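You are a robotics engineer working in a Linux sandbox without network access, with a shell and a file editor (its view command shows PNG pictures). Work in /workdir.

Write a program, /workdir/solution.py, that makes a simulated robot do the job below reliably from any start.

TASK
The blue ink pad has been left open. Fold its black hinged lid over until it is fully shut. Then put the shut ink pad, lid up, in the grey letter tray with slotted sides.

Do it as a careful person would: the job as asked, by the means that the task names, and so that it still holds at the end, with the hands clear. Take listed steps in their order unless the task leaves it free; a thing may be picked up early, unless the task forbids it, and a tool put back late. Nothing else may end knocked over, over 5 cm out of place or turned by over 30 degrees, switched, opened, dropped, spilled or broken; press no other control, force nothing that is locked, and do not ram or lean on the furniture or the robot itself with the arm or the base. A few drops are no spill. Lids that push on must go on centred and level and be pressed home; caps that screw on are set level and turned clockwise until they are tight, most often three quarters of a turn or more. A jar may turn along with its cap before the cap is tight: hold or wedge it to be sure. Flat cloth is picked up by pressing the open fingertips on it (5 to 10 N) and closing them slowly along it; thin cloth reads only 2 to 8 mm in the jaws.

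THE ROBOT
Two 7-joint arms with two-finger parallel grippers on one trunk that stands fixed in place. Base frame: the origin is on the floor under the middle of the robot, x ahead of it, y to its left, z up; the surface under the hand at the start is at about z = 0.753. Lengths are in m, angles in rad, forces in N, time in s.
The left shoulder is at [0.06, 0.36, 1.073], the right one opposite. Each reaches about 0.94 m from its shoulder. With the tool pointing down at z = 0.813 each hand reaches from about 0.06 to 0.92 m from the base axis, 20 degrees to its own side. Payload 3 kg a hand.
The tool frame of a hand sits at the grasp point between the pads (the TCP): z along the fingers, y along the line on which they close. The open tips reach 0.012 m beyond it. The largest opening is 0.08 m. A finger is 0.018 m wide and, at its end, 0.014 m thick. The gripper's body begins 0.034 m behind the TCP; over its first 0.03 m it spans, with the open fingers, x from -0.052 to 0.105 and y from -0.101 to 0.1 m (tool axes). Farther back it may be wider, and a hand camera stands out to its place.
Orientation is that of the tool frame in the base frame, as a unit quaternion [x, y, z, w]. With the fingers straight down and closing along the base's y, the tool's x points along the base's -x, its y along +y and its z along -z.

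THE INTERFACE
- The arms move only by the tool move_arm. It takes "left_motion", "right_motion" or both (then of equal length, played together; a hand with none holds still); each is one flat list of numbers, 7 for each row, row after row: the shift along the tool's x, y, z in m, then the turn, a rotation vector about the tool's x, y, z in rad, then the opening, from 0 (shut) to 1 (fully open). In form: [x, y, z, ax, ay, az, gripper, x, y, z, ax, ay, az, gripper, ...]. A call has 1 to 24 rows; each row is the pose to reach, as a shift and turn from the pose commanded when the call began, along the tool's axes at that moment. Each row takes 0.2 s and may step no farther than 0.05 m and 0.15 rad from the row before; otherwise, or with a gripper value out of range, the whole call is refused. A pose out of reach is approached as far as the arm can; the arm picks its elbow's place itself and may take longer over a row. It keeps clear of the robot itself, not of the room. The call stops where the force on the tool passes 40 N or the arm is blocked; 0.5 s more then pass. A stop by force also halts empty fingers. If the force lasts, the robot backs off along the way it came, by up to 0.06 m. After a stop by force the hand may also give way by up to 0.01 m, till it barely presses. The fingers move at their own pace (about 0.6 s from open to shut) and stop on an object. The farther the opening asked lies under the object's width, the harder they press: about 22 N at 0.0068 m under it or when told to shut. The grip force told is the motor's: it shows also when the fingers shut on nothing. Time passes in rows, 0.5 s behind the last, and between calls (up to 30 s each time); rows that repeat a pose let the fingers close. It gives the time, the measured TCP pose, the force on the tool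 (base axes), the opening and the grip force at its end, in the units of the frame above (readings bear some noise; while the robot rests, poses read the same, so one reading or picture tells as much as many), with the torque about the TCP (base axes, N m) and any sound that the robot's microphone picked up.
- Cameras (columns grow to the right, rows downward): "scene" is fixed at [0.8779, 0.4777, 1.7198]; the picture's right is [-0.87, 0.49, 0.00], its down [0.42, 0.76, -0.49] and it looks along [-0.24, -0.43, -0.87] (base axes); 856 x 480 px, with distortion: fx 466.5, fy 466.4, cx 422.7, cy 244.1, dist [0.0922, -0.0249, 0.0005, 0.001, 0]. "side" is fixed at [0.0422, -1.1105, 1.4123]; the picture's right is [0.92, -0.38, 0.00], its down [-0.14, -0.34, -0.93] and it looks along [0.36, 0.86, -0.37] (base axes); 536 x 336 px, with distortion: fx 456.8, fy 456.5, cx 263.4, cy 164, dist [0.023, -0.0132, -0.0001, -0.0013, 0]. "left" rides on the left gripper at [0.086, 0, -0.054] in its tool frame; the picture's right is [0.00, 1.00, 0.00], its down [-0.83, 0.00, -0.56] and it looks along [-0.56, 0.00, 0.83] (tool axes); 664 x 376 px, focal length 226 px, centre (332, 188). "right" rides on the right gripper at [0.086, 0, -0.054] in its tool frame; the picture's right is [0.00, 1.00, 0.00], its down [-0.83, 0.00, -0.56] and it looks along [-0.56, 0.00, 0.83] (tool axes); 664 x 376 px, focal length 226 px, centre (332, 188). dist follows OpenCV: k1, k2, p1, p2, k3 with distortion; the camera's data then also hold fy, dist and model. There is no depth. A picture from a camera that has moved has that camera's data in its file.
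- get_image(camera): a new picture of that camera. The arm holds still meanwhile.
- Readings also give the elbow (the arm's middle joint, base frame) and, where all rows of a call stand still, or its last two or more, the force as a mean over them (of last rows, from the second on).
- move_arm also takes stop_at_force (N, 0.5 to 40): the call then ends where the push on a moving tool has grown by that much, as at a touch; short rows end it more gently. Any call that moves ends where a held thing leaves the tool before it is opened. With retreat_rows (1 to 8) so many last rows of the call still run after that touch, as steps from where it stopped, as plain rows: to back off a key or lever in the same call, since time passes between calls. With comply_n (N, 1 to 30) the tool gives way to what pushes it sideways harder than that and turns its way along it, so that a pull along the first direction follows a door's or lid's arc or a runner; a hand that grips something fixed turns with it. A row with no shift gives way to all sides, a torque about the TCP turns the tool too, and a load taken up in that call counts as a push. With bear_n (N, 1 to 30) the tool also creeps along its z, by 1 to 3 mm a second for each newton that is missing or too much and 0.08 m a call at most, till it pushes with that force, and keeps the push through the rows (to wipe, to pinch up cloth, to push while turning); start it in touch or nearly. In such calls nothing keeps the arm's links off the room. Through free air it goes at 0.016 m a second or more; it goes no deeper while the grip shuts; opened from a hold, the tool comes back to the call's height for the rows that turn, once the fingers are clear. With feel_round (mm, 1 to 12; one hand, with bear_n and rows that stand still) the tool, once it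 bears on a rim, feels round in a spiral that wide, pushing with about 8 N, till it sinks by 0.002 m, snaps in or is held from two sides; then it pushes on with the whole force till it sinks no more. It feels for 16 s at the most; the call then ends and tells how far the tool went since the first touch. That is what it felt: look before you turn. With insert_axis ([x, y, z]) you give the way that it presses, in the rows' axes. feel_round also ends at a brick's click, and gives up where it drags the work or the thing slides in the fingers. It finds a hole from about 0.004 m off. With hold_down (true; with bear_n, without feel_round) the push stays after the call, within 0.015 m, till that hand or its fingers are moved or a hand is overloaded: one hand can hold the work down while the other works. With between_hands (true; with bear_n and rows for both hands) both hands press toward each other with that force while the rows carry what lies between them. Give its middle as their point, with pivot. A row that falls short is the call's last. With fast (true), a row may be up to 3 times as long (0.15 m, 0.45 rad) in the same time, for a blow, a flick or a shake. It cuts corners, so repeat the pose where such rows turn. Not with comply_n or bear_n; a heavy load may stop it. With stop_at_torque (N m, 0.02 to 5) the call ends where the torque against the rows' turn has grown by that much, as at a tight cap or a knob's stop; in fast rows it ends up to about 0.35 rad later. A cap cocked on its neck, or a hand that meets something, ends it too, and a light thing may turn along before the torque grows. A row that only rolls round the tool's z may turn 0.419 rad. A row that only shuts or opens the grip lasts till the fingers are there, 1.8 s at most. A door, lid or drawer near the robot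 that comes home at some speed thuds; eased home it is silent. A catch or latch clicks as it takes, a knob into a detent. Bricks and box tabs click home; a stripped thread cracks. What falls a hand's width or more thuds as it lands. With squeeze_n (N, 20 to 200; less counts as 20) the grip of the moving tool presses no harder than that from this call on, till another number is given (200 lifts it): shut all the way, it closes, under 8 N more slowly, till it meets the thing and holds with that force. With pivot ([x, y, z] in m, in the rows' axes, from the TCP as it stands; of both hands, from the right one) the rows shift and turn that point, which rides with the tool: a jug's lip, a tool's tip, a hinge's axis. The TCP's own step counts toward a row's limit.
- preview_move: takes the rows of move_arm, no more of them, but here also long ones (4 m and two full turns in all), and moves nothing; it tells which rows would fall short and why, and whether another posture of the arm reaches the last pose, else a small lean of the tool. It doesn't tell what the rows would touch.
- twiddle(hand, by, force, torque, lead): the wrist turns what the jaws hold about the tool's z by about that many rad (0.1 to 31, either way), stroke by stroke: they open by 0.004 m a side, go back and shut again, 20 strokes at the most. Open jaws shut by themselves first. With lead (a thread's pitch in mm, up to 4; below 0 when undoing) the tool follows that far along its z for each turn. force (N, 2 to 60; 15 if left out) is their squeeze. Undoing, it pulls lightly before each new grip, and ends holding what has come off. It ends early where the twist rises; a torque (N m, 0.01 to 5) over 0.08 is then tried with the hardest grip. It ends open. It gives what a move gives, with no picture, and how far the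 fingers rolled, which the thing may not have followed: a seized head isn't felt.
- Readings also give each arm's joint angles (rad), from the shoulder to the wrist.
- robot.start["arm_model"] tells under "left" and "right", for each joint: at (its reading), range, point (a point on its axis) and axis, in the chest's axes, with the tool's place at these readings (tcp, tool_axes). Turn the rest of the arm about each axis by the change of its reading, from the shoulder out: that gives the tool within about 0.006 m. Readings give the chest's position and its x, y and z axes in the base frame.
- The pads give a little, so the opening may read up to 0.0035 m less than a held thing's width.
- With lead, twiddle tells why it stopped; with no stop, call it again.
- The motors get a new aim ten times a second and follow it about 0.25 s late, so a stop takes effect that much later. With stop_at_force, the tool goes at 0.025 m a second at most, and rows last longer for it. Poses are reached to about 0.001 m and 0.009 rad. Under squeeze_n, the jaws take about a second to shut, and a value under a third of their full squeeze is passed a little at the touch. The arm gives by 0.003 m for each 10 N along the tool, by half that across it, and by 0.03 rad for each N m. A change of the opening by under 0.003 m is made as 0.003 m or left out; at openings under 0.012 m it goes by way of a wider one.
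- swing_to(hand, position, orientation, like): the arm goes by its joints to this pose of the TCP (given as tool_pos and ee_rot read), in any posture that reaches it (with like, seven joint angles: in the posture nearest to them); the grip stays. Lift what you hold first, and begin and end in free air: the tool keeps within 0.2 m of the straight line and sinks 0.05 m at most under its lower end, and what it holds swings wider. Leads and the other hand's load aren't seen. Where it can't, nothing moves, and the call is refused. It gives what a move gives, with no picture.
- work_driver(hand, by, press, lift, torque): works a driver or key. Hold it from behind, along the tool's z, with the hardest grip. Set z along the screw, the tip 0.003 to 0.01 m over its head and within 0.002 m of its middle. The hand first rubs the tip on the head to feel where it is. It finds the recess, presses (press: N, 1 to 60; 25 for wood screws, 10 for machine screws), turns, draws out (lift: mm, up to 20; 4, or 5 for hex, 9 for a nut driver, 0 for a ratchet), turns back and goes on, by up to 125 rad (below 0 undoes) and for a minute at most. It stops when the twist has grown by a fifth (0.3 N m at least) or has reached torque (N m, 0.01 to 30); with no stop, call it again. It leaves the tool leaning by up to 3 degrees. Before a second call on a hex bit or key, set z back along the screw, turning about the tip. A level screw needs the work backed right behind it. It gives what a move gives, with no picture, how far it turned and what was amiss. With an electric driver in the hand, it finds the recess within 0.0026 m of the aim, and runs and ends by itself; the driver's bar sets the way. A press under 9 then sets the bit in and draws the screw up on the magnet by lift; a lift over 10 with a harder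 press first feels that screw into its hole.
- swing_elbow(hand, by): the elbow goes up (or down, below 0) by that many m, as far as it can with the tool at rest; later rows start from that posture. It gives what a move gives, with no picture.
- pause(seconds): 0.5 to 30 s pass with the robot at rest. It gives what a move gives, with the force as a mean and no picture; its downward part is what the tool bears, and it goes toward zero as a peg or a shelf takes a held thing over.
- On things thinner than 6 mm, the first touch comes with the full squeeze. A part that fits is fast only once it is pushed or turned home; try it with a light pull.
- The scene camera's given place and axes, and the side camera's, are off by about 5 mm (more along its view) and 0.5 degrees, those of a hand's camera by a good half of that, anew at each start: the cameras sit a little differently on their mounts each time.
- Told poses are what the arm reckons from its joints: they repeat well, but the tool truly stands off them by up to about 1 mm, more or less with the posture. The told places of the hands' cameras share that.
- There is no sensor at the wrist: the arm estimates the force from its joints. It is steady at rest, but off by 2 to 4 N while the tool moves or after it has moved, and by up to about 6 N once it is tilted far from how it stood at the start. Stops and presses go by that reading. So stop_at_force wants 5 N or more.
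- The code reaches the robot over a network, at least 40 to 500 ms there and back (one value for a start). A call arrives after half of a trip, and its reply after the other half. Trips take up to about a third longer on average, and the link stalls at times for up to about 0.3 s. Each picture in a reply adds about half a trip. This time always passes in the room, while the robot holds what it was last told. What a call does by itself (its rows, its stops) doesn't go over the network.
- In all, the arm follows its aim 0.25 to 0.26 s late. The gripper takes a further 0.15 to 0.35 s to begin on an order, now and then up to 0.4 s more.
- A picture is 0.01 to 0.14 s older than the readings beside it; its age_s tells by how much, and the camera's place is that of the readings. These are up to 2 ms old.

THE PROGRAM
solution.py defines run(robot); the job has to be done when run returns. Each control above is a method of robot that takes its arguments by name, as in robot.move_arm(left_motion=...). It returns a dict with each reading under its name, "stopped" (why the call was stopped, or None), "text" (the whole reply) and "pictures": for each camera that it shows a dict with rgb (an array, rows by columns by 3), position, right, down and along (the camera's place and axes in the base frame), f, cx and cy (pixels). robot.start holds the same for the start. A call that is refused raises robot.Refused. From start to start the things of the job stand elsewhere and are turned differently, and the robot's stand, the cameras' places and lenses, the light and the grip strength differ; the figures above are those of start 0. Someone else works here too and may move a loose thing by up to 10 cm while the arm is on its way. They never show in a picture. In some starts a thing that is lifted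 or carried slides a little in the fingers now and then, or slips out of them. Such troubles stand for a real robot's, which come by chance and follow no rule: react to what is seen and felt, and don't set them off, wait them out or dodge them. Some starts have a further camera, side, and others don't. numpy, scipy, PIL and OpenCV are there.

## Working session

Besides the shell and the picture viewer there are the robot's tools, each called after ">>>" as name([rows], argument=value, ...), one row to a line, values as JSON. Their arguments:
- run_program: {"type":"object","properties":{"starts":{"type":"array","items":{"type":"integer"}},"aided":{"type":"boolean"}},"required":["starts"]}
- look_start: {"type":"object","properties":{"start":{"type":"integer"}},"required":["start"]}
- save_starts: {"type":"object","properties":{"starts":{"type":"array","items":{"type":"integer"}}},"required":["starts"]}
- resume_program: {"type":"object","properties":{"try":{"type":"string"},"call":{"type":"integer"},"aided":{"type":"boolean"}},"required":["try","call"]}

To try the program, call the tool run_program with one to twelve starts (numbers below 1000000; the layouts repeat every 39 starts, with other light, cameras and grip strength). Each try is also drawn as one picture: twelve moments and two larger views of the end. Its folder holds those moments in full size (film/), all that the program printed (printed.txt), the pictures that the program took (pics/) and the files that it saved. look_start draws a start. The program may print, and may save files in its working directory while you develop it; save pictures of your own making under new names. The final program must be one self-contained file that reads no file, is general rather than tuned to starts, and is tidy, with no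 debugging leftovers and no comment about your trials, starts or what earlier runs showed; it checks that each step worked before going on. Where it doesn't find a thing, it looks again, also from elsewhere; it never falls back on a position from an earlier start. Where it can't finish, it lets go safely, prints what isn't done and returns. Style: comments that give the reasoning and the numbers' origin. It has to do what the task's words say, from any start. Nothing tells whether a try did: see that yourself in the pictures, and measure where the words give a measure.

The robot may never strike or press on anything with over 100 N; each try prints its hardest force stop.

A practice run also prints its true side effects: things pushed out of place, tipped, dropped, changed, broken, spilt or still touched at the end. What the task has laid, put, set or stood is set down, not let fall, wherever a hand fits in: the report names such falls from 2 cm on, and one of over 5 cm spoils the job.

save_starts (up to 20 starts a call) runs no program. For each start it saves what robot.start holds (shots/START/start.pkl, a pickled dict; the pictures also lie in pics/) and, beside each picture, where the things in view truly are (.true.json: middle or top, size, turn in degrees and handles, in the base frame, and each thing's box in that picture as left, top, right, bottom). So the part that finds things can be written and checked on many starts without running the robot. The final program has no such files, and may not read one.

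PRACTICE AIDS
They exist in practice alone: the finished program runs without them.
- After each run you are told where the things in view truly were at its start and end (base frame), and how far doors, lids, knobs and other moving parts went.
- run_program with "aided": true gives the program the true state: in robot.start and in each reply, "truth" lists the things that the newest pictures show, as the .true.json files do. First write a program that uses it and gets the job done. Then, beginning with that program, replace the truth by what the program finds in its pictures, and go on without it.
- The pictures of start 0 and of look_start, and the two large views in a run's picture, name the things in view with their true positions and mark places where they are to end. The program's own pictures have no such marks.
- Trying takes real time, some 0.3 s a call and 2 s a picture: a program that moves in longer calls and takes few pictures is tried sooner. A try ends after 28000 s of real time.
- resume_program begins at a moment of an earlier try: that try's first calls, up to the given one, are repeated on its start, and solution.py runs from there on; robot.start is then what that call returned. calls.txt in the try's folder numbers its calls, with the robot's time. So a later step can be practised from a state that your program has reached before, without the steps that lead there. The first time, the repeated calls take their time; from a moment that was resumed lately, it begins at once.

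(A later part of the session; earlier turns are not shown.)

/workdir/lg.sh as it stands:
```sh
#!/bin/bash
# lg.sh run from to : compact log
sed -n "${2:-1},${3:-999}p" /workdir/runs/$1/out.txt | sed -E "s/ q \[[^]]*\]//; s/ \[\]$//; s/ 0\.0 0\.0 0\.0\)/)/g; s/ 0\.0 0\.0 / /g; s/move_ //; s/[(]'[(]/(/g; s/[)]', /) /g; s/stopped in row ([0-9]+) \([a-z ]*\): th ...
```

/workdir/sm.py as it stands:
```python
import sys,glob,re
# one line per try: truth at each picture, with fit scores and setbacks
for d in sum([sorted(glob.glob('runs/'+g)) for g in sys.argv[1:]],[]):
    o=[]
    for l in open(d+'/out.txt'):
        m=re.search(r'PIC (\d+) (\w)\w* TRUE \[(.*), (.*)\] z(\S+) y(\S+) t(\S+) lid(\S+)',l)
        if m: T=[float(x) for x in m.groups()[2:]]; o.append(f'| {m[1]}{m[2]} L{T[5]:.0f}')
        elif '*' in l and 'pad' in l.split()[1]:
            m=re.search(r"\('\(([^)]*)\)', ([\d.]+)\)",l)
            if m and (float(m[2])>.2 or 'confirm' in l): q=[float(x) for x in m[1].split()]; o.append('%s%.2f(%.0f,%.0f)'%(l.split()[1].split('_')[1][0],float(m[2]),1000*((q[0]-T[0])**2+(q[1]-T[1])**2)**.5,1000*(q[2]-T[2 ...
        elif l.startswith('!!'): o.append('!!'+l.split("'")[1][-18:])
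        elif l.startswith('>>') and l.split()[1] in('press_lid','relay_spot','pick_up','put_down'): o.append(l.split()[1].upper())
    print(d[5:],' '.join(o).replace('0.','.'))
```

>>> run_program(starts=[0,2,4,7,8,9,10,11,12,13,15,16], aided=true)

```text
start 0: the program ran to its end; ended at 76 s after 31 calls; force stops 0; side effects: none; picture: runs/013_start0/film.png
truly, at the start (base frame, m): ink pad lid middle [0.553, -0.078, 0.79], turned to 125.2 degrees (shut 0.0, open 178.0); ink pad middle [0.492, -0.057, 0.76], turned -109.0 degrees; letter tray top [0.892, 0.074, 0.757], turned -179.0 degrees; pen middle [0.562, -0.291, 0.758], turned -107.0 degrees; pencil middle [0.601, -0.302, 0.757], turned -98.0 degrees; paper scrap middle [0.524, -0.39, 0.756], turned 178.0 degrees; rubber stamp middle [0.572, 0.069, 0.792], turned -102.0 degrees; eraser middle [0.665, -0.359, 0.759], turned -162.0 degrees; white tub middle [0.645, -0.519, 0.803], turned -178.0 degrees; loose order slip middle [0.7, 0.17, 0.754], its own corners [[0.664, 0.223, 0.753], [0.663, 0.118, 0.753], [0.737, 0.117, 0.753], [0.738, 0.222, 0.753]], 100% lying open; loose job slip middle [0.583, -0.062, 0.754], its own corners [[0.55, -0.007, 0.753], [0.543, -0.112, 0.753], [0.617, -0.117, 0.753], [0.624, -0.012, 0.753]], 100% lying open; paper scrap middle [0.744, -0.397, 0.755], turned -142.0 degrees; marker pen middle [0.825, -0.339, 0.762], turned -167.0 degrees; slip pad middle [0.689, -0.035, 0.757], turned -87.0 degrees; punch lever middle [0.881, -0.181, 0.808], turned to -0.0 degrees (shut 0.0, open 17.0)
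truly, at the end (base frame, m): ink pad lid middle [0.888, 0.108, 0.774], turned to -0.0 degrees (shut 0.0, open 178.0); ink pad middle [0.888, 0.108, 0.764], turned -178.0 degrees; letter tray top [0.892, 0.074, 0.757], turned -179.0 degrees; letter tray middle [0.892, 0.074, 0.786], turned -179.0 degrees; loose order slip middle [0.7, 0.17, 0.754], its own corners [[0.664, 0.223, 0.753], [0.663, 0.118, 0.753], [0.737, 0.117, 0.753], [0.738, 0.222, 0.753]], 100% lying open; slip pad middle [0.689, -0.035, 0.757], turned -87.0 degrees; rubber stamp middle [0.572, 0.069, 0.792], turned -102.0 degrees; loose job slip middle [0.583, -0.062, 0.754], its own corners [[0.55, -0.007, 0.753], [0.543, -0.112, 0.753], [0.617, -0.117, 0.753], [0.624, -0.012, 0.753]], 100% lying open; punch lever middle [0.881, -0.181, 0.808], turned to -0.0 degrees (shut 0.0, open 17.0); hole punch middle [0.882, -0.181, 0.773], turned -90.0 degrees; glue stick middle [0.982, -0.284, 0.802], turned 178.0 degrees
truly, parts that move: ink pad lid turns from 0 (shut) to 178 (open) degrees: 125.2 at the start, -0 to 125.2 on the way, -0 at the end; punch lever turns from 0 (shut) to 17 (open) degrees: -0 at the start, -0 to -0 on the way, -0 at the end; punch pins slides from 0 (shut) to 9 (open) mm: -0 at the start, -0 to -0 on the way, -0 at the end
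Done: the ink pad lies shut, lid up, in the letter tray.

start 2: the program ran to its end; ended at 73 s after 30 calls; force stops 0; side effects: none; picture: runs/013_start2/film.png
truly, at the start (base frame, m): ink pad lid middle [0.455, -0.117, 0.789], turned to 125.2 degrees (shut 0.0, open 178.0); ink pad middle [0.394, -0.097, 0.76], turned -109.0 degrees; letter tray top [0.855, 0.123, 0.757], turned -175.0 degrees; rubber stamp middle [0.536, 0.098, 0.792], turned -98.0 degrees; pencil middle [0.588, -0.271, 0.757], turned -94.0 degrees; eraser middle [0.655, -0.324, 0.758], turned -158.0 degrees; pen middle [0.548, -0.262, 0.758], turned -103.0 degrees; paper scrap middle [0.516, -0.363, 0.756], turned -178.0 degrees; white tub middle [0.645, -0.484, 0.803], turned -174.0 degrees; paper scrap middle [0.736, -0.356, 0.754], turned -138.0 degrees; loose order slip middle [0.658, 0.207, 0.753], its own corners [[0.618, 0.257, 0.753], [0.623, 0.153, 0.753], [0.697, 0.156, 0.753], [0.692, 0.261, 0.753]], 100% lying open; marker pen middle [0.814, -0.293, 0.762], turned -163.0 degrees; loose job slip middle [0.555, -0.032, 0.753], its own corners [[0.518, 0.021, 0.753], [0.518, -0.084, 0.753], [0.592, -0.084, 0.753], [0.592, 0.021, 0.753]], 100% lying open; slip pad middle [0.659, 0.002, 0.757], turned -83.0 degrees; punch lever middle [0.859, -0.132, 0.808], turned to -0.0 degrees (shut 0.0, open 17.0); punch pins middle [0.87, -0.132, 0.786], slid to -0.0 (shut 0.0, open 0.009)
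truly, at the end (base frame, m): ink pad lid middle [0.849, 0.16, 0.773], turned to -0.0 degrees (shut 0.0, open 178.0); ink pad middle [0.849, 0.16, 0.764], turned -175.0 degrees; letter tray top [0.855, 0.123, 0.757], turned -175.0 degrees; letter tray middle [0.855, 0.123, 0.785], turned -175.0 degrees; loose order slip middle [0.658, 0.207, 0.753], its own corners [[0.618, 0.257, 0.753], [0.623, 0.153, 0.753], [0.697, 0.156, 0.753], [0.692, 0.261, 0.753]], 100% lying open; slip pad middle [0.659, 0.002, 0.757], turned -83.0 degrees; rubber stamp middle [0.536, 0.098, 0.792], turned -98.0 degrees; loose job slip middle [0.555, -0.032, 0.753], its own corners [[0.518, 0.021, 0.753], [0.518, -0.084, 0.753], [0.592, -0.084, 0.753], [0.592, 0.021, 0.753]], 100% lying open; punch lever middle [0.859, -0.132, 0.808], turned to -0.0 degrees (shut 0.0, open 17.0); punch pins middle [0.87, -0.132, 0.786], slid to -0.0 (shut 0.0, open 0.009); hole punch middle [0.861, -0.132, 0.773], turned -86.0 degrees; glue stick middle [0.967, -0.228, 0.801], turned -178.0 degrees; box lid middle [0.7, 0.593, 0.833], turned -88.0 degrees
truly, parts that move: ink pad lid turns from 0 (shut) to 178 (open) degrees: 125.2 at the start, -0 to 125.2 on the way, -0 at the end; punch lever turns from 0 (shut) to 17 (open) degrees: -0 at the start, -0 to -0 on the way, -0 at the end; punch pins slides from 0 (shut) to 9 (open) mm: -0 at the start, -0 to -0 on the way, -0 at the end
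Done: the ink pad lies shut, lid up, in the letter tray.

start 4: the program ran to its end; ended at 169 s after 63 calls; force stops 0; side effects: none; picture: runs/013_start4/film.png
truly, at the start (base frame, m): ink pad lid middle [0.328, -0.005, 0.784], turned to 125.2 degrees (shut 0.0, open 178.0); ink pad middle [0.282, -0.05, 0.755], turned -46.0 degrees; letter tray top [0.863, 0.141, 0.752], turned -173.0 degrees; pen middle [0.569, -0.255, 0.753], turned -101.0 degrees; pencil middle [0.61, -0.263, 0.752], turned -92.0 degrees; eraser middle [0.678, -0.313, 0.754], turned -156.0 degrees; paper scrap middle [0.541, -0.358, 0.751], turned -176.0 degrees; loose order slip middle [0.662, 0.217, 0.748], its own corners [[0.62, 0.266, 0.748], [0.629, 0.162, 0.748], [0.703, 0.168, 0.748], [0.694, 0.273, 0.748]], 100% lying open; rubber stamp middle [0.544, 0.104, 0.787], turned -96.0 degrees; white tub middle [0.674, -0.474, 0.798], turned -172.0 degrees; paper scrap middle [0.76, -0.342, 0.749], turned -136.0 degrees; marker pen middle [0.836, -0.277, 0.757], turned -161.0 degrees; loose job slip middle [0.568, -0.025, 0.749], its own corners [[0.529, 0.026, 0.748], [0.533, -0.079, 0.748], [0.607, -0.076, 0.748], [0.603, 0.029, 0.748]], 100% lying open; slip pad middle [0.671, 0.012, 0.752], turned -81.0 degrees; letter tray middle [0.863, 0.141, 0.78], turned -173.0 degrees; punch lever middle [0.876, -0.114, 0.803], turned to -0.0 degrees (shut 0.0, open 17.0)
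truly, at the end (base frame, m): ink pad lid middle [0.855, 0.177, 0.768], turned to -0.0 degrees (shut 0.0, open 178.0); ink pad middle [0.855, 0.177, 0.759], turned -173.0 degrees; letter tray top [0.863, 0.141, 0.752], turned -173.0 degrees; letter tray middle [0.863, 0.141, 0.781], turned -173.0 degrees; loose order slip middle [0.662, 0.217, 0.748], its own corners [[0.62, 0.266, 0.748], [0.629, 0.162, 0.748], [0.703, 0.168, 0.748], [0.694, 0.273, 0.748]], 100% lying open; slip pad middle [0.671, 0.012, 0.752], turned -81.0 degrees; rubber stamp middle [0.544, 0.104, 0.787], turned -96.0 degrees; loose job slip middle [0.568, -0.025, 0.749], its own corners [[0.529, 0.026, 0.748], [0.533, -0.079, 0.748], [0.607, -0.076, 0.748], [0.603, 0.029, 0.748]], 100% lying open; punch lever middle [0.876, -0.114, 0.803], turned to -0.0 degrees (shut 0.0, open 17.0); hole punch middle [0.877, -0.114, 0.768], turned -84.0 degrees; glue stick middle [0.987, -0.207, 0.796], turned -176.0 degrees; box lid middle [0.69, 0.605, 0.828], turned -86.0 degrees
truly, parts that move: ink pad lid turns from 0 (shut) to 178 (open) degrees: 125.2 at the start, -0 to 125.2 on the way, -0 at the end; punch lever turns from 0 (shut) to 17 (open) degrees: -0 at the start, -0 to -0 on the way, -0 at the end
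Looking again: the ink pad slid in the fingers.
Looking again: the ink pad is not where it was.
Done: the ink pad lies shut, lid up, in the letter tray.

start 7: the program ran to its end; ended at 76 s after 30 calls; force stops 0; side effects: none; picture: runs/013_start7/film.png
truly, at the start (base frame, m): ink pad lid middle [0.45, -0.167, 0.783], turned to 125.2 degrees (shut 0.0, open 178.0); ink pad middle [0.39, -0.145, 0.753], turned -110.0 degrees; letter tray top [0.859, 0.217, 0.75], turned -170.0 degrees; rubber stamp middle [0.542, 0.166, 0.785], turned -93.0 degrees; slip pad middle [0.673, 0.08, 0.75], turned -78.0 degrees; loose job slip middle [0.572, 0.038, 0.747], its own corners [[0.531, 0.088, 0.747], [0.54, -0.017, 0.747], [0.613, -0.011, 0.747], [0.605, 0.093, 0.747]], 100% lying open; loose order slip middle [0.654, 0.284, 0.747], its own corners [[0.611, 0.331, 0.747], [0.625, 0.227, 0.747], [0.698, 0.237, 0.747], [0.684, 0.341, 0.747]], 100% lying open; paper scrap middle [0.561, -0.295, 0.749], turned -173.0 degrees; pen middle [0.584, -0.192, 0.752], turned -98.0 degrees; white tub middle [0.699, -0.405, 0.797], turned -169.0 degrees; pencil middle [0.625, -0.197, 0.75], turned -89.0 degrees; letter tray middle [0.859, 0.217, 0.779], turned -170.0 degrees; eraser middle [0.696, -0.244, 0.752], turned -153.0 degrees; punch lever middle [0.884, -0.037, 0.802], turned to -0.0 degrees (shut 0.0, open 17.0); hole punch middle [0.885, -0.037, 0.766], turned -81.0 degrees; hand brush middle [0.751, -0.538, 0.764], turned -173.0 degrees
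truly, at the end (base frame, m): ink pad lid middle [0.849, 0.251, 0.767], turned to -0.0 degrees (shut 0.0, open 178.0); ink pad middle [0.849, 0.251, 0.757], turned -169.0 degrees; letter tray top [0.859, 0.217, 0.751], turned -170.0 degrees; letter tray middle [0.859, 0.217, 0.779], turned -170.0 degrees; loose order slip middle [0.654, 0.284, 0.747], its own corners [[0.611, 0.331, 0.747], [0.625, 0.227, 0.747], [0.698, 0.237, 0.747], [0.684, 0.341, 0.747]], 100% lying open; slip pad middle [0.673, 0.08, 0.75], turned -78.0 degrees; rubber stamp middle [0.542, 0.166, 0.785], turned -93.0 degrees; loose job slip middle [0.572, 0.038, 0.747], its own corners [[0.531, 0.088, 0.747], [0.54, -0.017, 0.747], [0.613, -0.011, 0.747], [0.605, 0.093, 0.747]], 100% lying open; punch lever middle [0.884, -0.037, 0.802], turned to -0.0 degrees (shut 0.0, open 17.0); hole punch middle [0.885, -0.037, 0.766], turned -81.0 degrees; glue stick middle [0.999, -0.124, 0.795], turned -173.0 degrees
truly, parts that move: ink pad lid turns from 0 (shut) to 178 (open) degrees: 125.2 at the start, -0 to 125.2 on the way, -0 at the end; punch lever turns from 0 (shut) to 17 (open) degrees: -0 at the start, -0 to -0 on the way, -0 at the end; punch pins slides from 0 (shut) to 9 (open) mm: -0 at the start, -0 to -0 on the way, -0 at the end
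Done: the ink pad lies shut, lid up, in the letter tray.

start 8: the program ran to its end; ended at 80 s after 29 calls; force stops 0; side effects: none; picture: runs/013_start8/film.png
truly, at the start (base frame, m): ink pad lid middle [0.46, -0.113, 0.782], turned to 125.2 degrees (shut 0.0, open 178.0); ink pad middle [0.417, -0.16, 0.752], turned -42.0 degrees; letter tray top [0.896, 0.094, 0.749], turned -171.0 degrees; pen middle [0.615, -0.311, 0.75], turned -99.0 degrees; paper scrap middle [0.59, -0.415, 0.748], turned -174.0 degrees; pencil middle [0.655, -0.317, 0.749], turned -90.0 degrees; rubber stamp middle [0.579, 0.047, 0.784], turned -94.0 degrees; loose job slip middle [0.607, -0.081, 0.746], its own corners [[0.566, -0.031, 0.745], [0.573, -0.136, 0.745], [0.647, -0.131, 0.745], [0.64, -0.026, 0.745]], 100% lying open; eraser middle [0.725, -0.366, 0.751], turned -154.0 degrees; slip pad middle [0.708, -0.041, 0.749], turned -79.0 degrees; white tub middle [0.727, -0.526, 0.795], turned -170.0 degrees; loose order slip middle [0.693, 0.164, 0.746], its own corners [[0.65, 0.211, 0.745], [0.662, 0.107, 0.745], [0.735, 0.116, 0.745], [0.723, 0.22, 0.745]], 100% lying open; paper scrap middle [0.809, -0.392, 0.747], turned -134.0 degrees
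truly, at the end (base frame, m): ink pad lid middle [0.887, 0.128, 0.766], turned to -0.0 degrees (shut 0.0, open 178.0); ink pad middle [0.887, 0.128, 0.756], turned 9.0 degrees; letter tray top [0.896, 0.094, 0.749], turned -171.0 degrees; letter tray middle [0.896, 0.094, 0.778], turned -171.0 degrees; loose order slip middle [0.693, 0.164, 0.746], its own corners [[0.65, 0.211, 0.745], [0.662, 0.107, 0.745], [0.735, 0.116, 0.745], [0.723, 0.22, 0.745]], 100% lying open; slip pad middle [0.708, -0.041, 0.749], turned -79.0 degrees; rubber stamp middle [0.579, 0.047, 0.784], turned -94.0 degrees; loose job slip middle [0.607, -0.081, 0.746], its own corners [[0.566, -0.031, 0.745], [0.573, -0.136, 0.745], [0.647, -0.131, 0.745], [0.64, -0.026, 0.745]], 100% lying open; punch lever middle [0.917, -0.161, 0.8], turned to -0.0 degrees (shut 0.0, open 17.0); punch pins middle [0.927, -0.16, 0.778], slid to -0.0 (shut 0.0, open 0.009); hole punch middle [0.918, -0.161, 0.765], turned -82.0 degrees; glue stick middle [1.03, -0.25, 0.794], turned -174.0 degrees
truly, parts that move: ink pad lid turns from 0 (shut) to 178 (open) degrees: 125.2 at the start, -0 to 125.2 on the way, -0 at the end; punch lever turns from 0 (shut) to 17 (open) degrees: -0 at the start, -0 to -0 on the way, -0 at the end; punch pins slides from 0 (shut) to 9 (open) mm: -0 at the start, -0 to -0 on the way, -0 at the end
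Done: the ink pad lies shut, lid up, in the letter tray.

start 9: the program ran to its end; ended at 215 s after 130 calls; force stops 0; side effects: letter tray was pushed out of place; pad was pushed out of place; picture: runs/013_start9/film.png
truly, at the start (base frame, m): ink pad lid middle [0.328, -0.261, 0.786], turned to 125.2 degrees (shut 0.0, open 178.0); ink pad middle [0.346, -0.2, 0.756], turned 163.0 degrees; letter tray top [0.857, 0.162, 0.753], turned 179.0 degrees; rubber stamp middle [0.545, 0.08, 0.788], turned -100.0 degrees; loose order slip middle [0.671, 0.184, 0.75], its own corners [[0.633, 0.236, 0.75], [0.634, 0.131, 0.75], [0.708, 0.132, 0.75], [0.707, 0.237, 0.75]], 100% lying open; slip pad middle [0.665, -0.021, 0.753], turned -85.0 degrees; loose job slip middle [0.559, -0.05, 0.75], its own corners [[0.524, 0.004, 0.75], [0.52, -0.101, 0.75], [0.594, -0.104, 0.75], [0.598, 0.0, 0.75]], 100% lying open; letter tray middle [0.857, 0.162, 0.782], turned 179.0 degrees; paper scrap middle [0.507, -0.38, 0.752], turned 180.0 degrees; pen middle [0.542, -0.28, 0.754], turned -105.0 degrees; pencil middle [0.582, -0.291, 0.753], turned -96.0 degrees; eraser middle [0.647, -0.346, 0.755], turned -160.0 degrees; white tub middle [0.631, -0.506, 0.799], turned -176.0 degrees; punch lever middle [0.859, -0.163, 0.805], turned to -0.0 degrees (shut 0.0, open 17.0); hole punch middle [0.86, -0.163, 0.769], turned -88.0 degrees; paper scrap middle [0.727, -0.381, 0.751], turned -140.0 degrees
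truly, at the end (base frame, m): ink pad lid middle [0.684, 0.16, 0.77], turned to -0.0 degrees (shut 0.0, open 178.0); ink pad middle [0.684, 0.16, 0.76], turned -178.0 degrees; letter tray top [0.734, 0.165, 0.753], turned -175.0 degrees; letter tray middle [0.734, 0.165, 0.782], turned -175.0 degrees; loose order slip middle [0.558, 0.198, 0.75], its own corners [[0.527, 0.254, 0.75], [0.515, 0.15, 0.75], [0.588, 0.141, 0.75], [0.6, 0.246, 0.75]], 100% lying open; rubber stamp middle [0.545, 0.08, 0.788], turned -100.0 degrees; slip pad middle [0.602, -0.043, 0.753], turned -61.0 degrees; loose job slip middle [0.524, -0.077, 0.75], its own corners [[0.462, -0.058, 0.75], [0.526, -0.141, 0.75], [0.585, -0.096, 0.75], [0.521, -0.013, 0.75]], 100% lying open; punch lever middle [0.859, -0.163, 0.805], turned to -0.0 degrees (shut 0.0, open 17.0); hole punch middle [0.86, -0.163, 0.769], turned -88.0 degrees; box lid middle [0.728, 0.568, 0.829], turned -90.0 degrees
truly, parts that move: ink pad lid turns from 0 (shut) to 178 (open) degrees: 125.2 at the start, -0 to 125.2 on the way, -0 at the end; punch lever turns from 0 (shut) to 17 (open) degrees: -0 at the start, -0 to -0 on the way, -0 at the end; punch pins slides from 0 (shut) to 9 (open) mm: -0 at the start, -0 to -0 on the way, -0 at the end
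Looking again: the ink pad slipped out of the fingers.
Looking again: the ink pad slipped out of the fingers.
Looking again: a finger came down on something.
Looking again: the ink pad slipped out of the fingers.
Looking again: a finger came down on something.
Looking again: a finger came down on something.
Looking again: a finger came down on something.
Looking again: a finger came down on something.
Looking again: a finger came down on something.
Looking again: a finger came down on something.
Looking again: a finger came down on something.
Looking again: a finger came down on something.
Looking again: a finger came down on something.
Not done: the ink pad is not set down in the tray; too many steps went wrong.

start 10: the program ran to its end; ended at 159 s after 65 calls; force stops 0; side effects: none; picture: runs/013_start10/film.png
truly, at the start (base frame, m): ink pad lid middle [0.371, -0.213, 0.779], turned to 125.2 degrees (shut 0.0, open 178.0); ink pad middle [0.416, -0.168, 0.749], turned 135.0 degrees; letter tray top [0.884, 0.159, 0.746], turned -175.0 degrees; rubber stamp middle [0.564, 0.133, 0.781], turned -98.0 degrees; loose job slip middle [0.584, 0.003, 0.743], its own corners [[0.547, 0.056, 0.743], [0.547, -0.049, 0.743], [0.621, -0.049, 0.743], [0.621, 0.056, 0.743]], 100% lying open; paper scrap middle [0.546, -0.329, 0.745], turned -178.0 degrees; slip pad middle [0.688, 0.037, 0.746], turned -83.0 degrees; pen middle [0.577, -0.227, 0.747], turned -103.0 degrees; pencil middle [0.618, -0.236, 0.746], turned -94.0 degrees; loose order slip middle [0.686, 0.242, 0.743], its own corners [[0.646, 0.292, 0.743], [0.651, 0.188, 0.743], [0.725, 0.191, 0.743], [0.72, 0.296, 0.743]], 100% lying open; white tub middle [0.675, -0.449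, 0.792], turned -174.0 degrees; eraser middle [0.685, -0.288, 0.748], turned -158.0 degrees; hand brush middle [0.716, -0.586, 0.76], turned -178.0 degrees; paper scrap middle [0.766, -0.32, 0.744], turned -138.0 degrees; paper scrap middle [0.539, -0.644, 0.744], turned -179.0 degrees
truly, at the end (base frame, m): ink pad lid middle [0.877, 0.194, 0.763], turned to -0.0 degrees (shut 0.0, open 178.0); ink pad middle [0.877, 0.194, 0.753], turned -175.0 degrees; letter tray top [0.884, 0.159, 0.746], turned -175.0 degrees; letter tray middle [0.884, 0.159, 0.775], turned -175.0 degrees; loose order slip middle [0.686, 0.242, 0.743], its own corners [[0.646, 0.292, 0.743], [0.651, 0.188, 0.743], [0.725, 0.191, 0.743], [0.72, 0.296, 0.743]], 100% lying open; slip pad middle [0.688, 0.037, 0.746], turned -83.0 degrees; rubber stamp middle [0.564, 0.133, 0.781], turned -98.0 degrees; loose job slip middle [0.584, 0.003, 0.743], its own corners [[0.547, 0.056, 0.743], [0.547, -0.049, 0.743], [0.621, -0.049, 0.743], [0.621, 0.056, 0.743]], 100% lying open; punch lever middle [0.889, -0.097, 0.798], turned to -0.0 degrees (shut 0.0, open 17.0); punch pins middle [0.899, -0.096, 0.776], slid to -0.0 (shut 0.0, open 0.009); hole punch middle [0.89, -0.096, 0.762], turned -86.0 degrees; glue stick middle [0.996, -0.192, 0.791], turned -178.0 degrees; box lid middle [0.727, 0.629, 0.822], turned -88.0 degrees
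truly, parts that move: ink pad lid turns from 0 (shut) to 178 (open) degrees: 125.2 at the start, -0 to 125.2 on the way, -0 at the end; punch lever turns from 0 (shut) to 17 (open) degrees: -0 at the start, -0 to -0 on the way, -0 at the end; punch pins slides from 0 (shut) to 9 (open) mm: -0 at the start, -0 to -0 on the way, -0 at the end
Looking again: something is in the way of setting the ink pad down.
Done: the ink pad lies shut, lid up, in the letter tray.

start 11: the program ran to its end; ended at 76 s after 31 calls; force stops 0; side effects: none; picture: runs/013_start11/film.png
truly, at the start (base frame, m): ink pad lid middle [0.233, -0.16, 0.793], turned to 125.2 degrees (shut 0.0, open 178.0); ink pad middle [0.297, -0.163, 0.764], turned 88.0 degrees; letter tray top [0.854, 0.079, 0.761], turned -174.0 degrees; rubber stamp middle [0.535, 0.047, 0.796], turned -97.0 degrees; paper scrap middle [0.524, -0.414, 0.76], turned -177.0 degrees; slip pad middle [0.66, -0.046, 0.761], turned -82.0 degrees; pen middle [0.554, -0.312, 0.762], turned -102.0 degrees; loose order slip middle [0.654, 0.159, 0.757], its own corners [[0.614, 0.209, 0.757], [0.621, 0.104, 0.757], [0.695, 0.109, 0.757], [0.687, 0.214, 0.757]], 100% lying open; loose job slip middle [0.557, -0.082, 0.758], its own corners [[0.519, -0.03, 0.757], [0.521, -0.135, 0.757], [0.595, -0.133, 0.757], [0.593, -0.029, 0.757]], 100% lying open; pencil middle [0.594, -0.32, 0.761], turned -93.0 degrees; letter tray middle [0.854, 0.079, 0.789], turned -174.0 degrees; eraser middle [0.662, -0.371, 0.763], turned -157.0 degrees; punch lever middle [0.863, -0.176, 0.812], turned to -0.0 degrees (shut 0.0, open 17.0); white tub middle [0.656, -0.532, 0.807], turned -173.0 degrees; punch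 pins middle [0.873, -0.175, 0.79], slid to -0.0 (shut 0.0, open 0.009); hole punch middle [0.864, -0.176, 0.777], turned -85.0 degrees
truly, at the end (base frame, m): ink pad lid middle [0.847, 0.115, 0.777], turned to -0.0 degrees (shut 0.0, open 178.0); ink pad middle [0.847, 0.115, 0.768], turned 6.0 degrees; letter tray top [0.854, 0.079, 0.761], turned -174.0 degrees; letter tray middle [0.854, 0.079, 0.79], turned -174.0 degrees; loose order slip middle [0.654, 0.159, 0.757], its own corners [[0.614, 0.209, 0.757], [0.621, 0.104, 0.757], [0.695, 0.109, 0.757], [0.687, 0.214, 0.757]], 100% lying open; slip pad middle [0.66, -0.046, 0.761], turned -82.0 degrees; rubber stamp middle [0.535, 0.047, 0.796], turned -97.0 degrees; loose job slip middle [0.557, -0.082, 0.758], its own corners [[0.519, -0.03, 0.757], [0.521, -0.135, 0.757], [0.595, -0.133, 0.757], [0.593, -0.029, 0.757]], 100% lying open; punch lever middle [0.863, -0.176, 0.812], turned to -0.0 degrees (shut 0.0, open 17.0); hole punch middle [0.864, -0.176, 0.777], turned -85.0 degrees; glue stick middle [0.972, -0.27, 0.805], turned -177.0 degrees; box lid middle [0.689, 0.546, 0.837], turned -87.0 degrees
truly, parts that move: ink pad lid turns from 0 (shut) to 178 (open) degrees: 125.2 at the start, -0 to 125.2 on the way, -0 at the end; punch lever turns from 0 (shut) to 17 (open) degrees: -0 at the start, -0 to -0 on the way, -0 at the end; punch pins slides from 0 (shut) to 9 (open) mm: -0 at the start, -0 to -0 on the way, -0 at the end
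Done: the ink pad lies shut, lid up, in the letter tray.

start 12: the program ran to its end; ended at 73 s after 30 calls; force stops 0; side effects: none; picture: runs/013_start12/film.png
truly, at the start (base frame, m): ink pad lid middle [0.456, -0.019, 0.796], turned to 125.2 degrees (shut 0.0, open 178.0); ink pad middle [0.394, -0.034, 0.766], turned -76.0 degrees; letter tray top [0.855, 0.162, 0.763], turned -171.0 degrees; rubber stamp middle [0.538, 0.113, 0.798], turned -94.0 degrees; loose order slip middle [0.651, 0.231, 0.76], its own corners [[0.608, 0.278, 0.759], [0.621, 0.174, 0.759], [0.695, 0.183, 0.759], [0.681, 0.288, 0.759]], 100% lying open; pen middle [0.577, -0.245, 0.764], turned -99.0 degrees; pencil middle [0.618, -0.251, 0.763], turned -90.0 degrees; paper scrap middle [0.553, -0.348, 0.762], turned -174.0 degrees; slip pad middle [0.669, 0.027, 0.763], turned -79.0 degrees; loose job slip middle [0.567, -0.015, 0.76], its own corners [[0.527, 0.035, 0.759], [0.534, -0.07, 0.759], [0.608, -0.064, 0.759], [0.6, 0.04, 0.76]], 100% lying open; eraser middle [0.689, -0.298, 0.765], turned -154.0 degrees; white tub middle [0.691, -0.459, 0.809], turned -170.0 degrees; letter tray middle [0.855, 0.162, 0.792], turned -171.0 degrees; paper scrap middle [0.772, -0.324, 0.761], turned -134.0 degrees; marker pen middle [0.845, -0.256, 0.768], turned -159.0 degrees
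truly, at the end (base frame, m): ink pad lid middle [0.846, 0.198, 0.78], turned to -0.0 degrees (shut 0.0, open 178.0); ink pad middle [0.846, 0.198, 0.77], turned -171.0 degrees; letter tray top [0.855, 0.162, 0.763], turned -171.0 degrees; letter tray middle [0.855, 0.162, 0.792], turned -171.0 degrees; loose order slip middle [0.651, 0.231, 0.76], its own corners [[0.608, 0.278, 0.759], [0.621, 0.174, 0.759], [0.695, 0.183, 0.759], [0.681, 0.288, 0.759]], 100% lying open; slip pad middle [0.669, 0.027, 0.763], turned -79.0 degrees; rubber stamp middle [0.538, 0.113, 0.798], turned -94.0 degrees; loose job slip middle [0.567, -0.015, 0.76], its own corners [[0.527, 0.035, 0.759], [0.534, -0.07, 0.759], [0.608, -0.064, 0.759], [0.6, 0.04, 0.76]], 100% lying open; punch lever middle [0.878, -0.092, 0.814], turned to -0.0 degrees (shut 0.0, open 17.0); punch pins middle [0.888, -0.091, 0.793], slid to -0.0 (shut 0.0, open 0.009); hole punch middle [0.879, -0.092, 0.779], turned -82.0 degrees; glue stick middle [0.993, -0.18, 0.808], turned -174.0 degrees; box lid middle [0.664, 0.62, 0.839], turned -84.0 degrees
truly, parts that move: ink pad lid turns from 0 (shut) to 178 (open) degrees: 125.2 at the start, -0 to 125.2 on the way, -0 at the end; punch lever turns from 0 (shut) to 17 (open) degrees: -0 at the start, -0 to -0 on the way, -0 at the end; punch pins slides from 0 (shut) to 9 (open) mm: -0 at the start, -0 to -0 on the way, -0 at the end
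Done: the ink pad lies shut, lid up, in the letter tray.

start 13: the program ran to its end; ended at 209 s after 83 calls; force stops 0; side effects: none; picture: runs/013_start13/film.png
truly, at the start (base frame, m): ink pad lid middle [0.613, -0.238, 0.794], turned to 125.2 degrees (shut 0.0, open 178.0); ink pad middle [0.668, -0.207, 0.765], turned 120.0 degrees; letter tray top [0.94, 0.311, 0.762], turned -136.0 degrees; rubber stamp middle [0.707, 0.09, 0.797], turned -59.0 degrees; loose order slip middle [0.733, 0.251, 0.758], its own corners [[0.671, 0.266, 0.758], [0.741, 0.187, 0.758], [0.796, 0.237, 0.758], [0.726, 0.315, 0.758]], 100% lying open; loose job slip middle [0.804, 0.002, 0.758], its own corners [[0.742, 0.019, 0.758], [0.808, -0.063, 0.758], [0.866, -0.016, 0.758], [0.8, 0.066, 0.758]], 100% lying open
truly, at the end (base frame, m): ink pad lid middle [0.913, 0.335, 0.778], turned to -0.0 degrees (shut 0.0, open 178.0); ink pad middle [0.913, 0.335, 0.769], turned -137.0 degrees; letter tray top [0.94, 0.311, 0.762], turned -136.0 degrees; letter tray middle [0.94, 0.311, 0.79], turned -136.0 degrees; loose order slip middle [0.733, 0.251, 0.758], its own corners [[0.671, 0.266, 0.758], [0.741, 0.187, 0.758], [0.796, 0.237, 0.758], [0.726, 0.315, 0.758]], 100% lying open; slip pad middle [0.864, 0.093, 0.762], turned -44.0 degrees; rubber stamp middle [0.707, 0.09, 0.797], turned -59.0 degrees; loose job slip middle [0.804, 0.002, 0.758], its own corners [[0.742, 0.019, 0.758], [0.808, -0.063, 0.758], [0.866, -0.016, 0.758], [0.8, 0.066, 0.758]], 100% lying open; punch lever middle [1.104, 0.115, 0.813], turned to -0.0 degrees (shut 0.0, open 17.0); punch pins middle [1.111, 0.122, 0.791], slid to -0.0 (shut 0.0, open 0.009);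 hole punch middle [1.105, 0.116, 0.778], turned -47.0 degrees
truly, parts that move: ink pad lid turns from 0 (shut) to 178 (open) degrees: 125.2 at the start, -0 to 125.2 on the way, -0 at the end; punch lever turns from 0 (shut) to 17 (open) degrees: -0 at the start, -0 to -0 on the way, -0 at the end; punch pins slides from 0 (shut) to 9 (open) mm: -0 at the start, -0 to -0 on the way, -0 at the end
Looking again: the ink pad is not where it was.
Done: the ink pad lies shut, lid up, in the letter tray.

start 15: the program ran to its end; ended at 143 s after 60 calls; force stops 0; side effects: none; picture: runs/013_start15/film.png
truly, at the start (base frame, m): ink pad lid middle [0.661, -0.151, 0.791], turned to 125.2 degrees (shut 0.0, open 178.0); ink pad middle [0.6, -0.171, 0.761], turned -72.0 degrees; letter tray top [0.937, 0.307, 0.758], turned -137.0 degrees; rubber stamp middle [0.703, 0.088, 0.793], turned -60.0 degrees; loose order slip middle [0.73, 0.249, 0.755], its own corners [[0.668, 0.264, 0.755], [0.737, 0.185, 0.755], [0.793, 0.234, 0.755], [0.723, 0.313, 0.755]], 100% lying open
truly, at the end (base frame, m): ink pad lid middle [0.912, 0.331, 0.775], turned to -0.0 degrees (shut 0.0, open 178.0); ink pad middle [0.912, 0.331, 0.765], turned 44.0 degrees; letter tray top [0.937, 0.307, 0.758], turned -137.0 degrees; letter tray middle [0.937, 0.307, 0.787], turned -137.0 degrees; loose order slip middle [0.73, 0.249, 0.755], its own corners [[0.668, 0.264, 0.755], [0.737, 0.185, 0.755], [0.793, 0.234, 0.755], [0.723, 0.313, 0.755]], 100% lying open; slip pad middle [0.86, 0.09, 0.758], turned -45.0 degrees; rubber stamp middle [0.703, 0.088, 0.793], turned -60.0 degrees; loose job slip middle [0.799, -0.002, 0.755], its own corners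 [[0.737, 0.017, 0.755], [0.803, -0.066, 0.755], [0.861, -0.02, 0.755], [0.795, 0.063, 0.755]], 100% lying open; punch lever middle [1.1, 0.109, 0.81], turned to -0.0 degrees (shut 0.0, open 17.0); punch pins middle [1.107, 0.116, 0.788], slid to -0.0 (shut 0.0, open 0.009); hole punch middle [1.101, 0.11, 0.774], turned -48.0 degrees; glue stick middle [1.243, 0.101, 0.803], turned -140.0 degrees
truly, parts that move: ink pad lid turns from 0 (shut) to 178 (open) degrees: 125.2 at the start, -0 to 125.2 on the way, -0 at the end; punch lever turns from 0 (shut) to 17 (open) degrees: -0 at the start, -0 to -0 on the way, -0 at the end; punch pins slides from 0 (shut) to 9 (open) mm: -0 at the start, -0 to -0 on the way, -0 at the end
Looking again: the ink pad is not where it was.
Done: the ink pad lies shut, lid up, in the letter tray.

start 16: the program ran to its end; ended at 240 s after 133 calls; force stops 1, the hardest at 51 N; side effects: ink pad was dropped, not set down; ink pad was let fall 6 cm into its place; picture: runs/013_start16/film.png
truly, at the start (base frame, m): ink pad lid middle [0.425, -0.403, 0.79], turned to 125.2 degrees (shut 0.0, open 178.0); ink pad middle [0.414, -0.34, 0.76], turned -170.0 degrees; letter tray top [0.901, -0.068, 0.757], turned 176.0 degrees; rubber stamp middle [0.581, -0.046, 0.792], turned -107.0 degrees; loose job slip middle [0.581, -0.176, 0.754], its own corners [[0.552, -0.119, 0.754], [0.536, -0.223, 0.754], [0.609, -0.234, 0.754], [0.625, -0.13, 0.754]], 100% lying open; paper scrap middle [0.492, -0.498, 0.756], turned 173.0 degrees; slip pad middle [0.689, -0.159, 0.757], turned -92.0 degrees; pen middle [0.539, -0.403, 0.758], turned -112.0 degrees; pencil middle [0.577, -0.418, 0.757], turned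 -103.0 degrees; loose order slip middle [0.718, 0.044, 0.754], its own corners [[0.686, 0.1, 0.754], [0.676, -0.005, 0.754], [0.749, -0.012, 0.754], [0.76, 0.092, 0.754]], 100% lying open; eraser middle [0.635, -0.48, 0.759], turned -167.0 degrees; white tub middle [0.602, -0.637, 0.803], turned 177.0 degrees; paper scrap middle [0.711, -0.524, 0.755], turned -147.0 degrees
truly, at the end (base frame, m): ink pad lid middle [0.694, -0.208, 0.778], turned to -0.0 degrees (shut 0.0, open 178.0); ink pad middle [0.694, -0.208, 0.768], turned -82.0 degrees; letter tray top [0.903, -0.068, 0.757], turned 176.0 degrees; slip pad middle [0.689, -0.159, 0.757], turned -92.0 degrees; loose job slip middle [0.581, -0.176, 0.754], its own corners [[0.552, -0.119, 0.754], [0.536, -0.223, 0.754], [0.609, -0.234, 0.754], [0.625, -0.13, 0.754]], 100% lying open; punch lever middle [0.866, -0.322, 0.809], turned to -0.0 degrees (shut 0.0, open 17.0); rubber stamp middle [0.581, -0.046, 0.792], turned -107.0 degrees; punch pins middle [0.877, -0.323, 0.787], slid to -0.0 (shut 0.0, open 0.009); hole punch middle [0.868, -0.322, 0.773], turned -95.0 degrees; pencil middle [0.577, -0.418, 0.757], turned -103.0 degrees; letter tray middle [0.903, -0.068, 0.786], turned 176.0 degrees; pen middle [0.539, -0.403, 0.758], turned -112.0 degrees; loose order slip middle [0.718, 0.044, 0.754], its own corners [[0.686, 0.1, 0.754], [0.676, -0.005, 0.754], [0.749, -0.012, 0.754], [0.76, 0.092, 0.754]], 100% lying open; eraser middle [0.635, -0.48, 0.759], turned -167.0 degrees; marker pen middle [0.797, -0.474, 0.762], turned -172.0 degrees; paper scrap middle [0.711, -0.524, 0.755], turned -147.0 degrees
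truly, parts that move: ink pad lid turns from 0 (shut) to 178 (open) degrees: 125.2 at the start, -0 to 125.2 on the way, -0 at the end; punch lever turns from 0 (shut) to 17 (open) degrees: -0 at the start, -0 to -0 on the way, -0 at the end; punch pins slides from 0 (shut) to 9 (open) mm: -0 at the start, -0 to -0 on the way, -0 at the end
Looking again: the ink pad slipped out of the fingers.
Looking again: a finger came down on something.
Looking again: a finger came down on something.
Looking again: a finger came down on something.
Looking again: a finger came down on something.
Looking again: a finger came down on something.
Looking again: a finger came down on something.
Looking again: a finger came down on something.
Looking again: a finger came down on something.
Looking again: a finger came down on something.
Looking again: a finger came down on something.
Looking again: a finger came down on something.
Looking again: a finger came down on something.
Not done: the ink pad is not set down in the tray; too many steps went wrong.
```

```bash
cd /workdir && cp -r src src_v1 && python3 sm.py 013_start{4,9,10,13,16} | cut -c1-900; ./lg.sh 013_start9 18 112 | grep -v -E 'tray_spot|search_open|sag|\*' | cut -c1-110
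```

```text
013_start4 | 0l L125 o.60(0,-3) | 1l L125 o.77(3,-1) | 2l L92 o.78(1,-4) | 3l L-0 s.56(1,2) PICK_UP | 4l L-0 s.49(0,1) | 5l L0 PUT_DOWN | 6l L0 !!lid in the fingers | 7l L-0 o.32(146,-0) | 8l L-0 o.01(148,-2) !!s not where it was | 9l L-0 s.72(1,-2) PRESS_LID | 10l L-0 o.24(114,-2) s.55(1,2) PICK_UP | 11l L-0 s.50(0,1) | 12l L0 | 13l L0 PUT_DOWN | 14l L-0 s.67(1,0)
013_start9 | 0l L125 o.62(1,-2) | 1l L125 o.75(1,0) | 2l L92 o.57(2,-1) | 3l L-0 s.56(2,2) PICK_UP | 4l L-0 s.69(2,1) | 5l L0 !!out of the fingers | 6l L-0 s.60(2,3) PICK_UP | 7l L-0 s.68(2,1) | 8l L0 !!out of the fingers | 9l L-0 s.56(2,0) PICK_UP | 10l L-0 s.55(2,1) !! down on something | 11l L-0 s.68(1,0) PICK_UP | 12l L-0 s.55(2,0) !!out of the fingers | 13l L-0 s.69(1,-0) PICK_UP | 14l L-0 s.61(2,2) !! down on something | 15l L-0 s.66(1,-0) PICK_UP | 16l L-0 s.60(2,1) !! down on something | 17l L-0 s.67(1,-0) PICK_UP | 18l L-0 s.54(2,1) !! down on something | 19l L-0 s.68(2,-0) PICK_UP | 20l L-0 s.60(2,1) !! down on something | 21l L-0 s.70(1,-0) PICK_UP | 22l L-0 s.56(3,2) !! down on something | 23l L-0 s.69(2,0) PICK_UP | 24l L-0 s.59(2,0) !! down on something | 25l L-0 s.70(1,-0) PICK_UP | 26l L-0 s.58(2,0) !! down on something | 27l L-0 s.68(1,0) PICK_UP | 28l L-0 s.53(3,2) !! d
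013_start10 | 0l L125 o.64(2,-9) | 1l L125 o.65(2,-5) | 2l L97 o.61(1,-1) | 3l L-0 s.44(2,-0) PICK_UP | 4l L-0 s.53(1,1) | 5l L0 | 6l L0 PUT_DOWN | 7l L-0 | 8l L0 | 9l L0 | 10l L-0 !!g the ink pad down !!g the ink pad down PUT_DOWN | 11l L0 | 12l L0 | 13l L0 | 14l L0 !!g the ink pad down | 15l L-0 s.62(1,1) PICK_UP | 16l L-0 s.59(0,1) | 17l L0 | 18l L0 PUT_DOWN | 19l L-0 s.64(1,-1)
013_start13 | 0r L125 o.59(1,-8) | 1r L125 o.48(5,-5) | 2r L95 o.78(1,-9) | 3r L-0 s.53(1,1) RELAY_SPOT | 4r L-0 | 5s L-0 PICK_UP | 6r L-0 s.67(1,-0) | 7r L0 PUT_DOWN | 8r L-0 s.48(1,5) PICK_UP | 9l L-0 s.11(66,1) !!s not where it was | 10l L-0 s.24(4,0) | 11l L-0 | 12s L-0 | 13l L-0 s.38(1,4) RELAY_SPOT | 14r L-0 | 15s L-0 PICK_UP | 16r L-0 s.67(1,-1) | 17r L0 PUT_DOWN | 18r L-0 s.46(1,5) PICK_UP | 19l L-0 s.60(2,0) | 20l L0 | 21l L0 PUT_DOWN | 22l L-0 s.61(2,1)
013_start16 | 0r L125 o.64(2,-3) | 1r L125 o.69(1,-1) | 2r L93 o.52(1,-2) | 3r L-0 s.55(1,1) PICK_UP | 4r L-0 s.54(1,2) | 5r L0 | 6r L0 PUT_DOWN | 7r L-0 | 8r L-0 | 9r L-0 | 10r L-0 !!g the ink pad down !!g the ink pad down | 11r L-0 s.64(1,1) PICK_UP | 12r L-0 s.64(1,1) !! down on something | 13r L-0 s.56(1,3) PICK_UP | 14r L-0 s.63(1,2) !! down on something | 15r L-0 s.58(1,4) PICK_UP | 16r L-0 s.68(1,1) !! down on something | 17r L-0 s.58(1,2) PICK_UP | 18r L-0 s.63(1,1) !! down on something | 19r L-0 s.56(1,4) PICK_UP | 20r L-0 s.67(1,1) !! down on something | 21r L-0 s.53(1,2) PICK_UP | 22r L-0 s.67(1,1) !! down on something | 23r L-0 s.56(1,5) PICK_UP | 24r L-0 s.68(1,1) !! down on something | 25r L-0 s.54(1,3) PICK_UP | 26r L-0 s.69(1,1) !! down on something | 27r L-0 s.57(1,3) PICK_UP | 28r L-0 s.67(1,1) !! down on something | 29r L-0 s.56(1,2) PICK_UP | 30r L-0 s.63(1,2) !! down
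12 39.3 l [0.3502, -0.1871, 0.7803] F [-0.3, 1.8, 9.3] 0.0023 ['heard: click']
13 41.2 l [0.3359, -0.233, 0.9163] F [0.6, -0.8, 0.5] 0.0799
14 PIC 3 left TRUE [0.347, -0.197] z0.749 y164.0 t0 lid-0.0
>> pick_up
15 46.2 l [0.3463, -0.1985, 0.8862] F [1.1, 0.2, 0.9] 0.0799
16 47.9 l [0.3466, -0.1998, 0.7933] F [0.8, 0.1, 0.6] 0.0799
17 PIC 4 left TRUE [0.347, -0.197] z0.749 y164.0 t0 lid-0.0
18 49.5 l [0.3453, -0.198, 0.7871] F [0.4, 1.0, 1.3] 0.0799
19 53.7 l [0.346, -0.198, 0.7669] F [1.2, 0.7, 0.2] 0.0799
20 55.6 l [0.346, -0.1981, 0.767] F [0.9, 1.6, 2.0] 0.0719
21 57.7 l [0.3463, -0.1975, 0.871] F [0.3, 0.7, -0.4] 0.0719
22 PIC 5 left TRUE [0.347, -0.197] z0.853 y164.0 t0 lid0.0
>> put_in_tray
23 59.7 l [0.4405, -0.1238, 0.8714] F [1.3, 1.8, 1.5] 0.0218 ['heard: thud', 'STOP5 held thing left the tool; 
!! put_in_tray Setback('the ink pad slipped out of the fingers')
24 61.7 l [0.4404, -0.1238, 0.8716] F [2.0, 1.8, 1.7] 0.0799
25 62.6 l [0.4412, -0.123, 0.8859] F [2.7, 0.7, 0.6] 0.0799
26 64.0 l [0.3521, -0.1034, 0.8993] F [2.8, -0.1, 0.2] 0.0799
27 PIC 6 left TRUE [0.406, -0.147] z0.749 y173.0 t0 lid-0.0
>> pick_up
28 66.3 l [0.4046, -0.147, 0.8867] F [2.3, 1.1, 0.6] 0.0799
29 68.0 l [0.4046, -0.1468, 0.7953] F [1.2, 0.8, 0.6] 0.0799
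30 PIC 7 left TRUE [0.406, -0.147] z0.749 y173.0 t0 lid-0.0
31 69.3 l [0.4048, -0.1469, 0.7869] F [0.7, 1.3, 1.0] 0.0799
32 73.6 l [0.4047, -0.1478, 0.7668] F [1.0, 1.0, 1.7] 0.0799
33 75.5 l [0.4043, -0.1479, 0.7671] F [1.2, 1.1, 2.3] 0.0719
34 77.6 l [0.4053, -0.1476, 0.8712] F [0.7, -0.6, -0.8] 0.0719
35 PIC 8 left TRUE [0.406, -0.147] z0.853 y173.0 t0 lid0.0
>> put_in_tray
36 83.3 l [0.839, 0.1889, 0.8733] F [0.5, 0.5, -1.2] 0.0 ['heard: thud', 'STOP23 held thing left the tool; the
!! put_in_tray Setback('the ink pad slipped out of the fingers')
37 84.9 l [0.839, 0.1891, 0.8732] F [0.7, -0.4, -0.9] 0.0795
38 85.9 l [0.8389, 0.1896, 0.8865] F [1.6, 1.2, -0.9] 0.0795
39 87.3 l [0.7486, 0.1911, 0.8992] F [2.1, -0.4, -0.1] 0.0795
40 PIC 9 left TRUE [0.809, 0.164] z0.753 y178.0 t0 lid-0.0
>> pick_up
41 89.6 l [0.8076, 0.1622, 0.8872] F [0.3, 0.1, -1.0] 0.0795
42 91.3 l [0.8079, 0.1622, 0.7964] F [2.4, 0.5, 0.3] 0.0795
43 PIC 10 left TRUE [0.809, 0.164] z0.753 y178.0 t0 lid-0.0
44 92.5 l [0.8079, 0.1625, 0.7917] F [2.9, 0.3, 1.2] 0.0795
45 94.2 l [0.8075, 0.1633, 0.7889] F [1.8, 0.2, 1.5] 0.0795 ['STOP5 force on the tool changed by as much']
!! pick_up Setback('a finger came down on something')
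46 95.8 l [0.8065, 0.1623, 0.8873] F [2.4, -0.1, 1.2] 0.0795
47 97.4 l [0.7183, 0.1653, 0.8989] F [1.8, 1.2, 0.7] 0.0795
48 PIC 11 left TRUE [0.805, 0.164] z0.753 y178.0 t0 lid-0.0
>> pick_up
49 99.9 l [0.8038, 0.1631, 0.8866] F [0.9, 0.4, 1.7] 0.0795
50 101.5 l [0.8047, 0.163, 0.7955] F [1.2, -1.0, 1.1] 0.0795
51 PIC 12 left TRUE [0.805, 0.164] z0.753 y178.0 t0 lid-0.0
52 102.7 l [0.8047, 0.1636, 0.7913] F [1.7, -0.7, 3.0] 0.0795
53 107.0 l [0.8033, 0.1618, 0.7693] F [0.8, 0.0, 2.3] 0.0795
54 108.9 l [0.8034, 0.1619, 0.7697] F [1.5, 0.6, 1.5] 0.0719
55 110.8 l [0.8039, 0.1634, 0.8465] F [3.7, -0.3, 0.2] 0.0241 ['STOP6 held thing left the tool; the comman']
!! pick_up Setback('the ink pad slipped out of the fingers')
56 112.6 l [0.8039, 0.1634, 0.8465] F [3.9, -0.8, 0.2] 0.0799
57 113.9 l [0.8037, 0.1634, 0.8861] F [2.3, 1.0, 0.2] 0.0799
58 115.3 l [0.714, 0.166, 0.8999] F [1.0, -0.5, 0.6] 0.0799
59 PIC 13 left TRUE [0.787, 0.163] z0.753 y176.0 t0 lid-0.0
>> pick_up
60 117.8 l [0.7861, 0.1617, 0.886] F [1.7, 1.3, 0.2] 0.0799
61 119.4 l [0.7871, 0.1626, 0.796] F [2.7, 0.8, 2.9] 0.0799
62 PIC 14 left TRUE [0.784, 0.163] z0.753 y176.0 t0 lid-0.0
```

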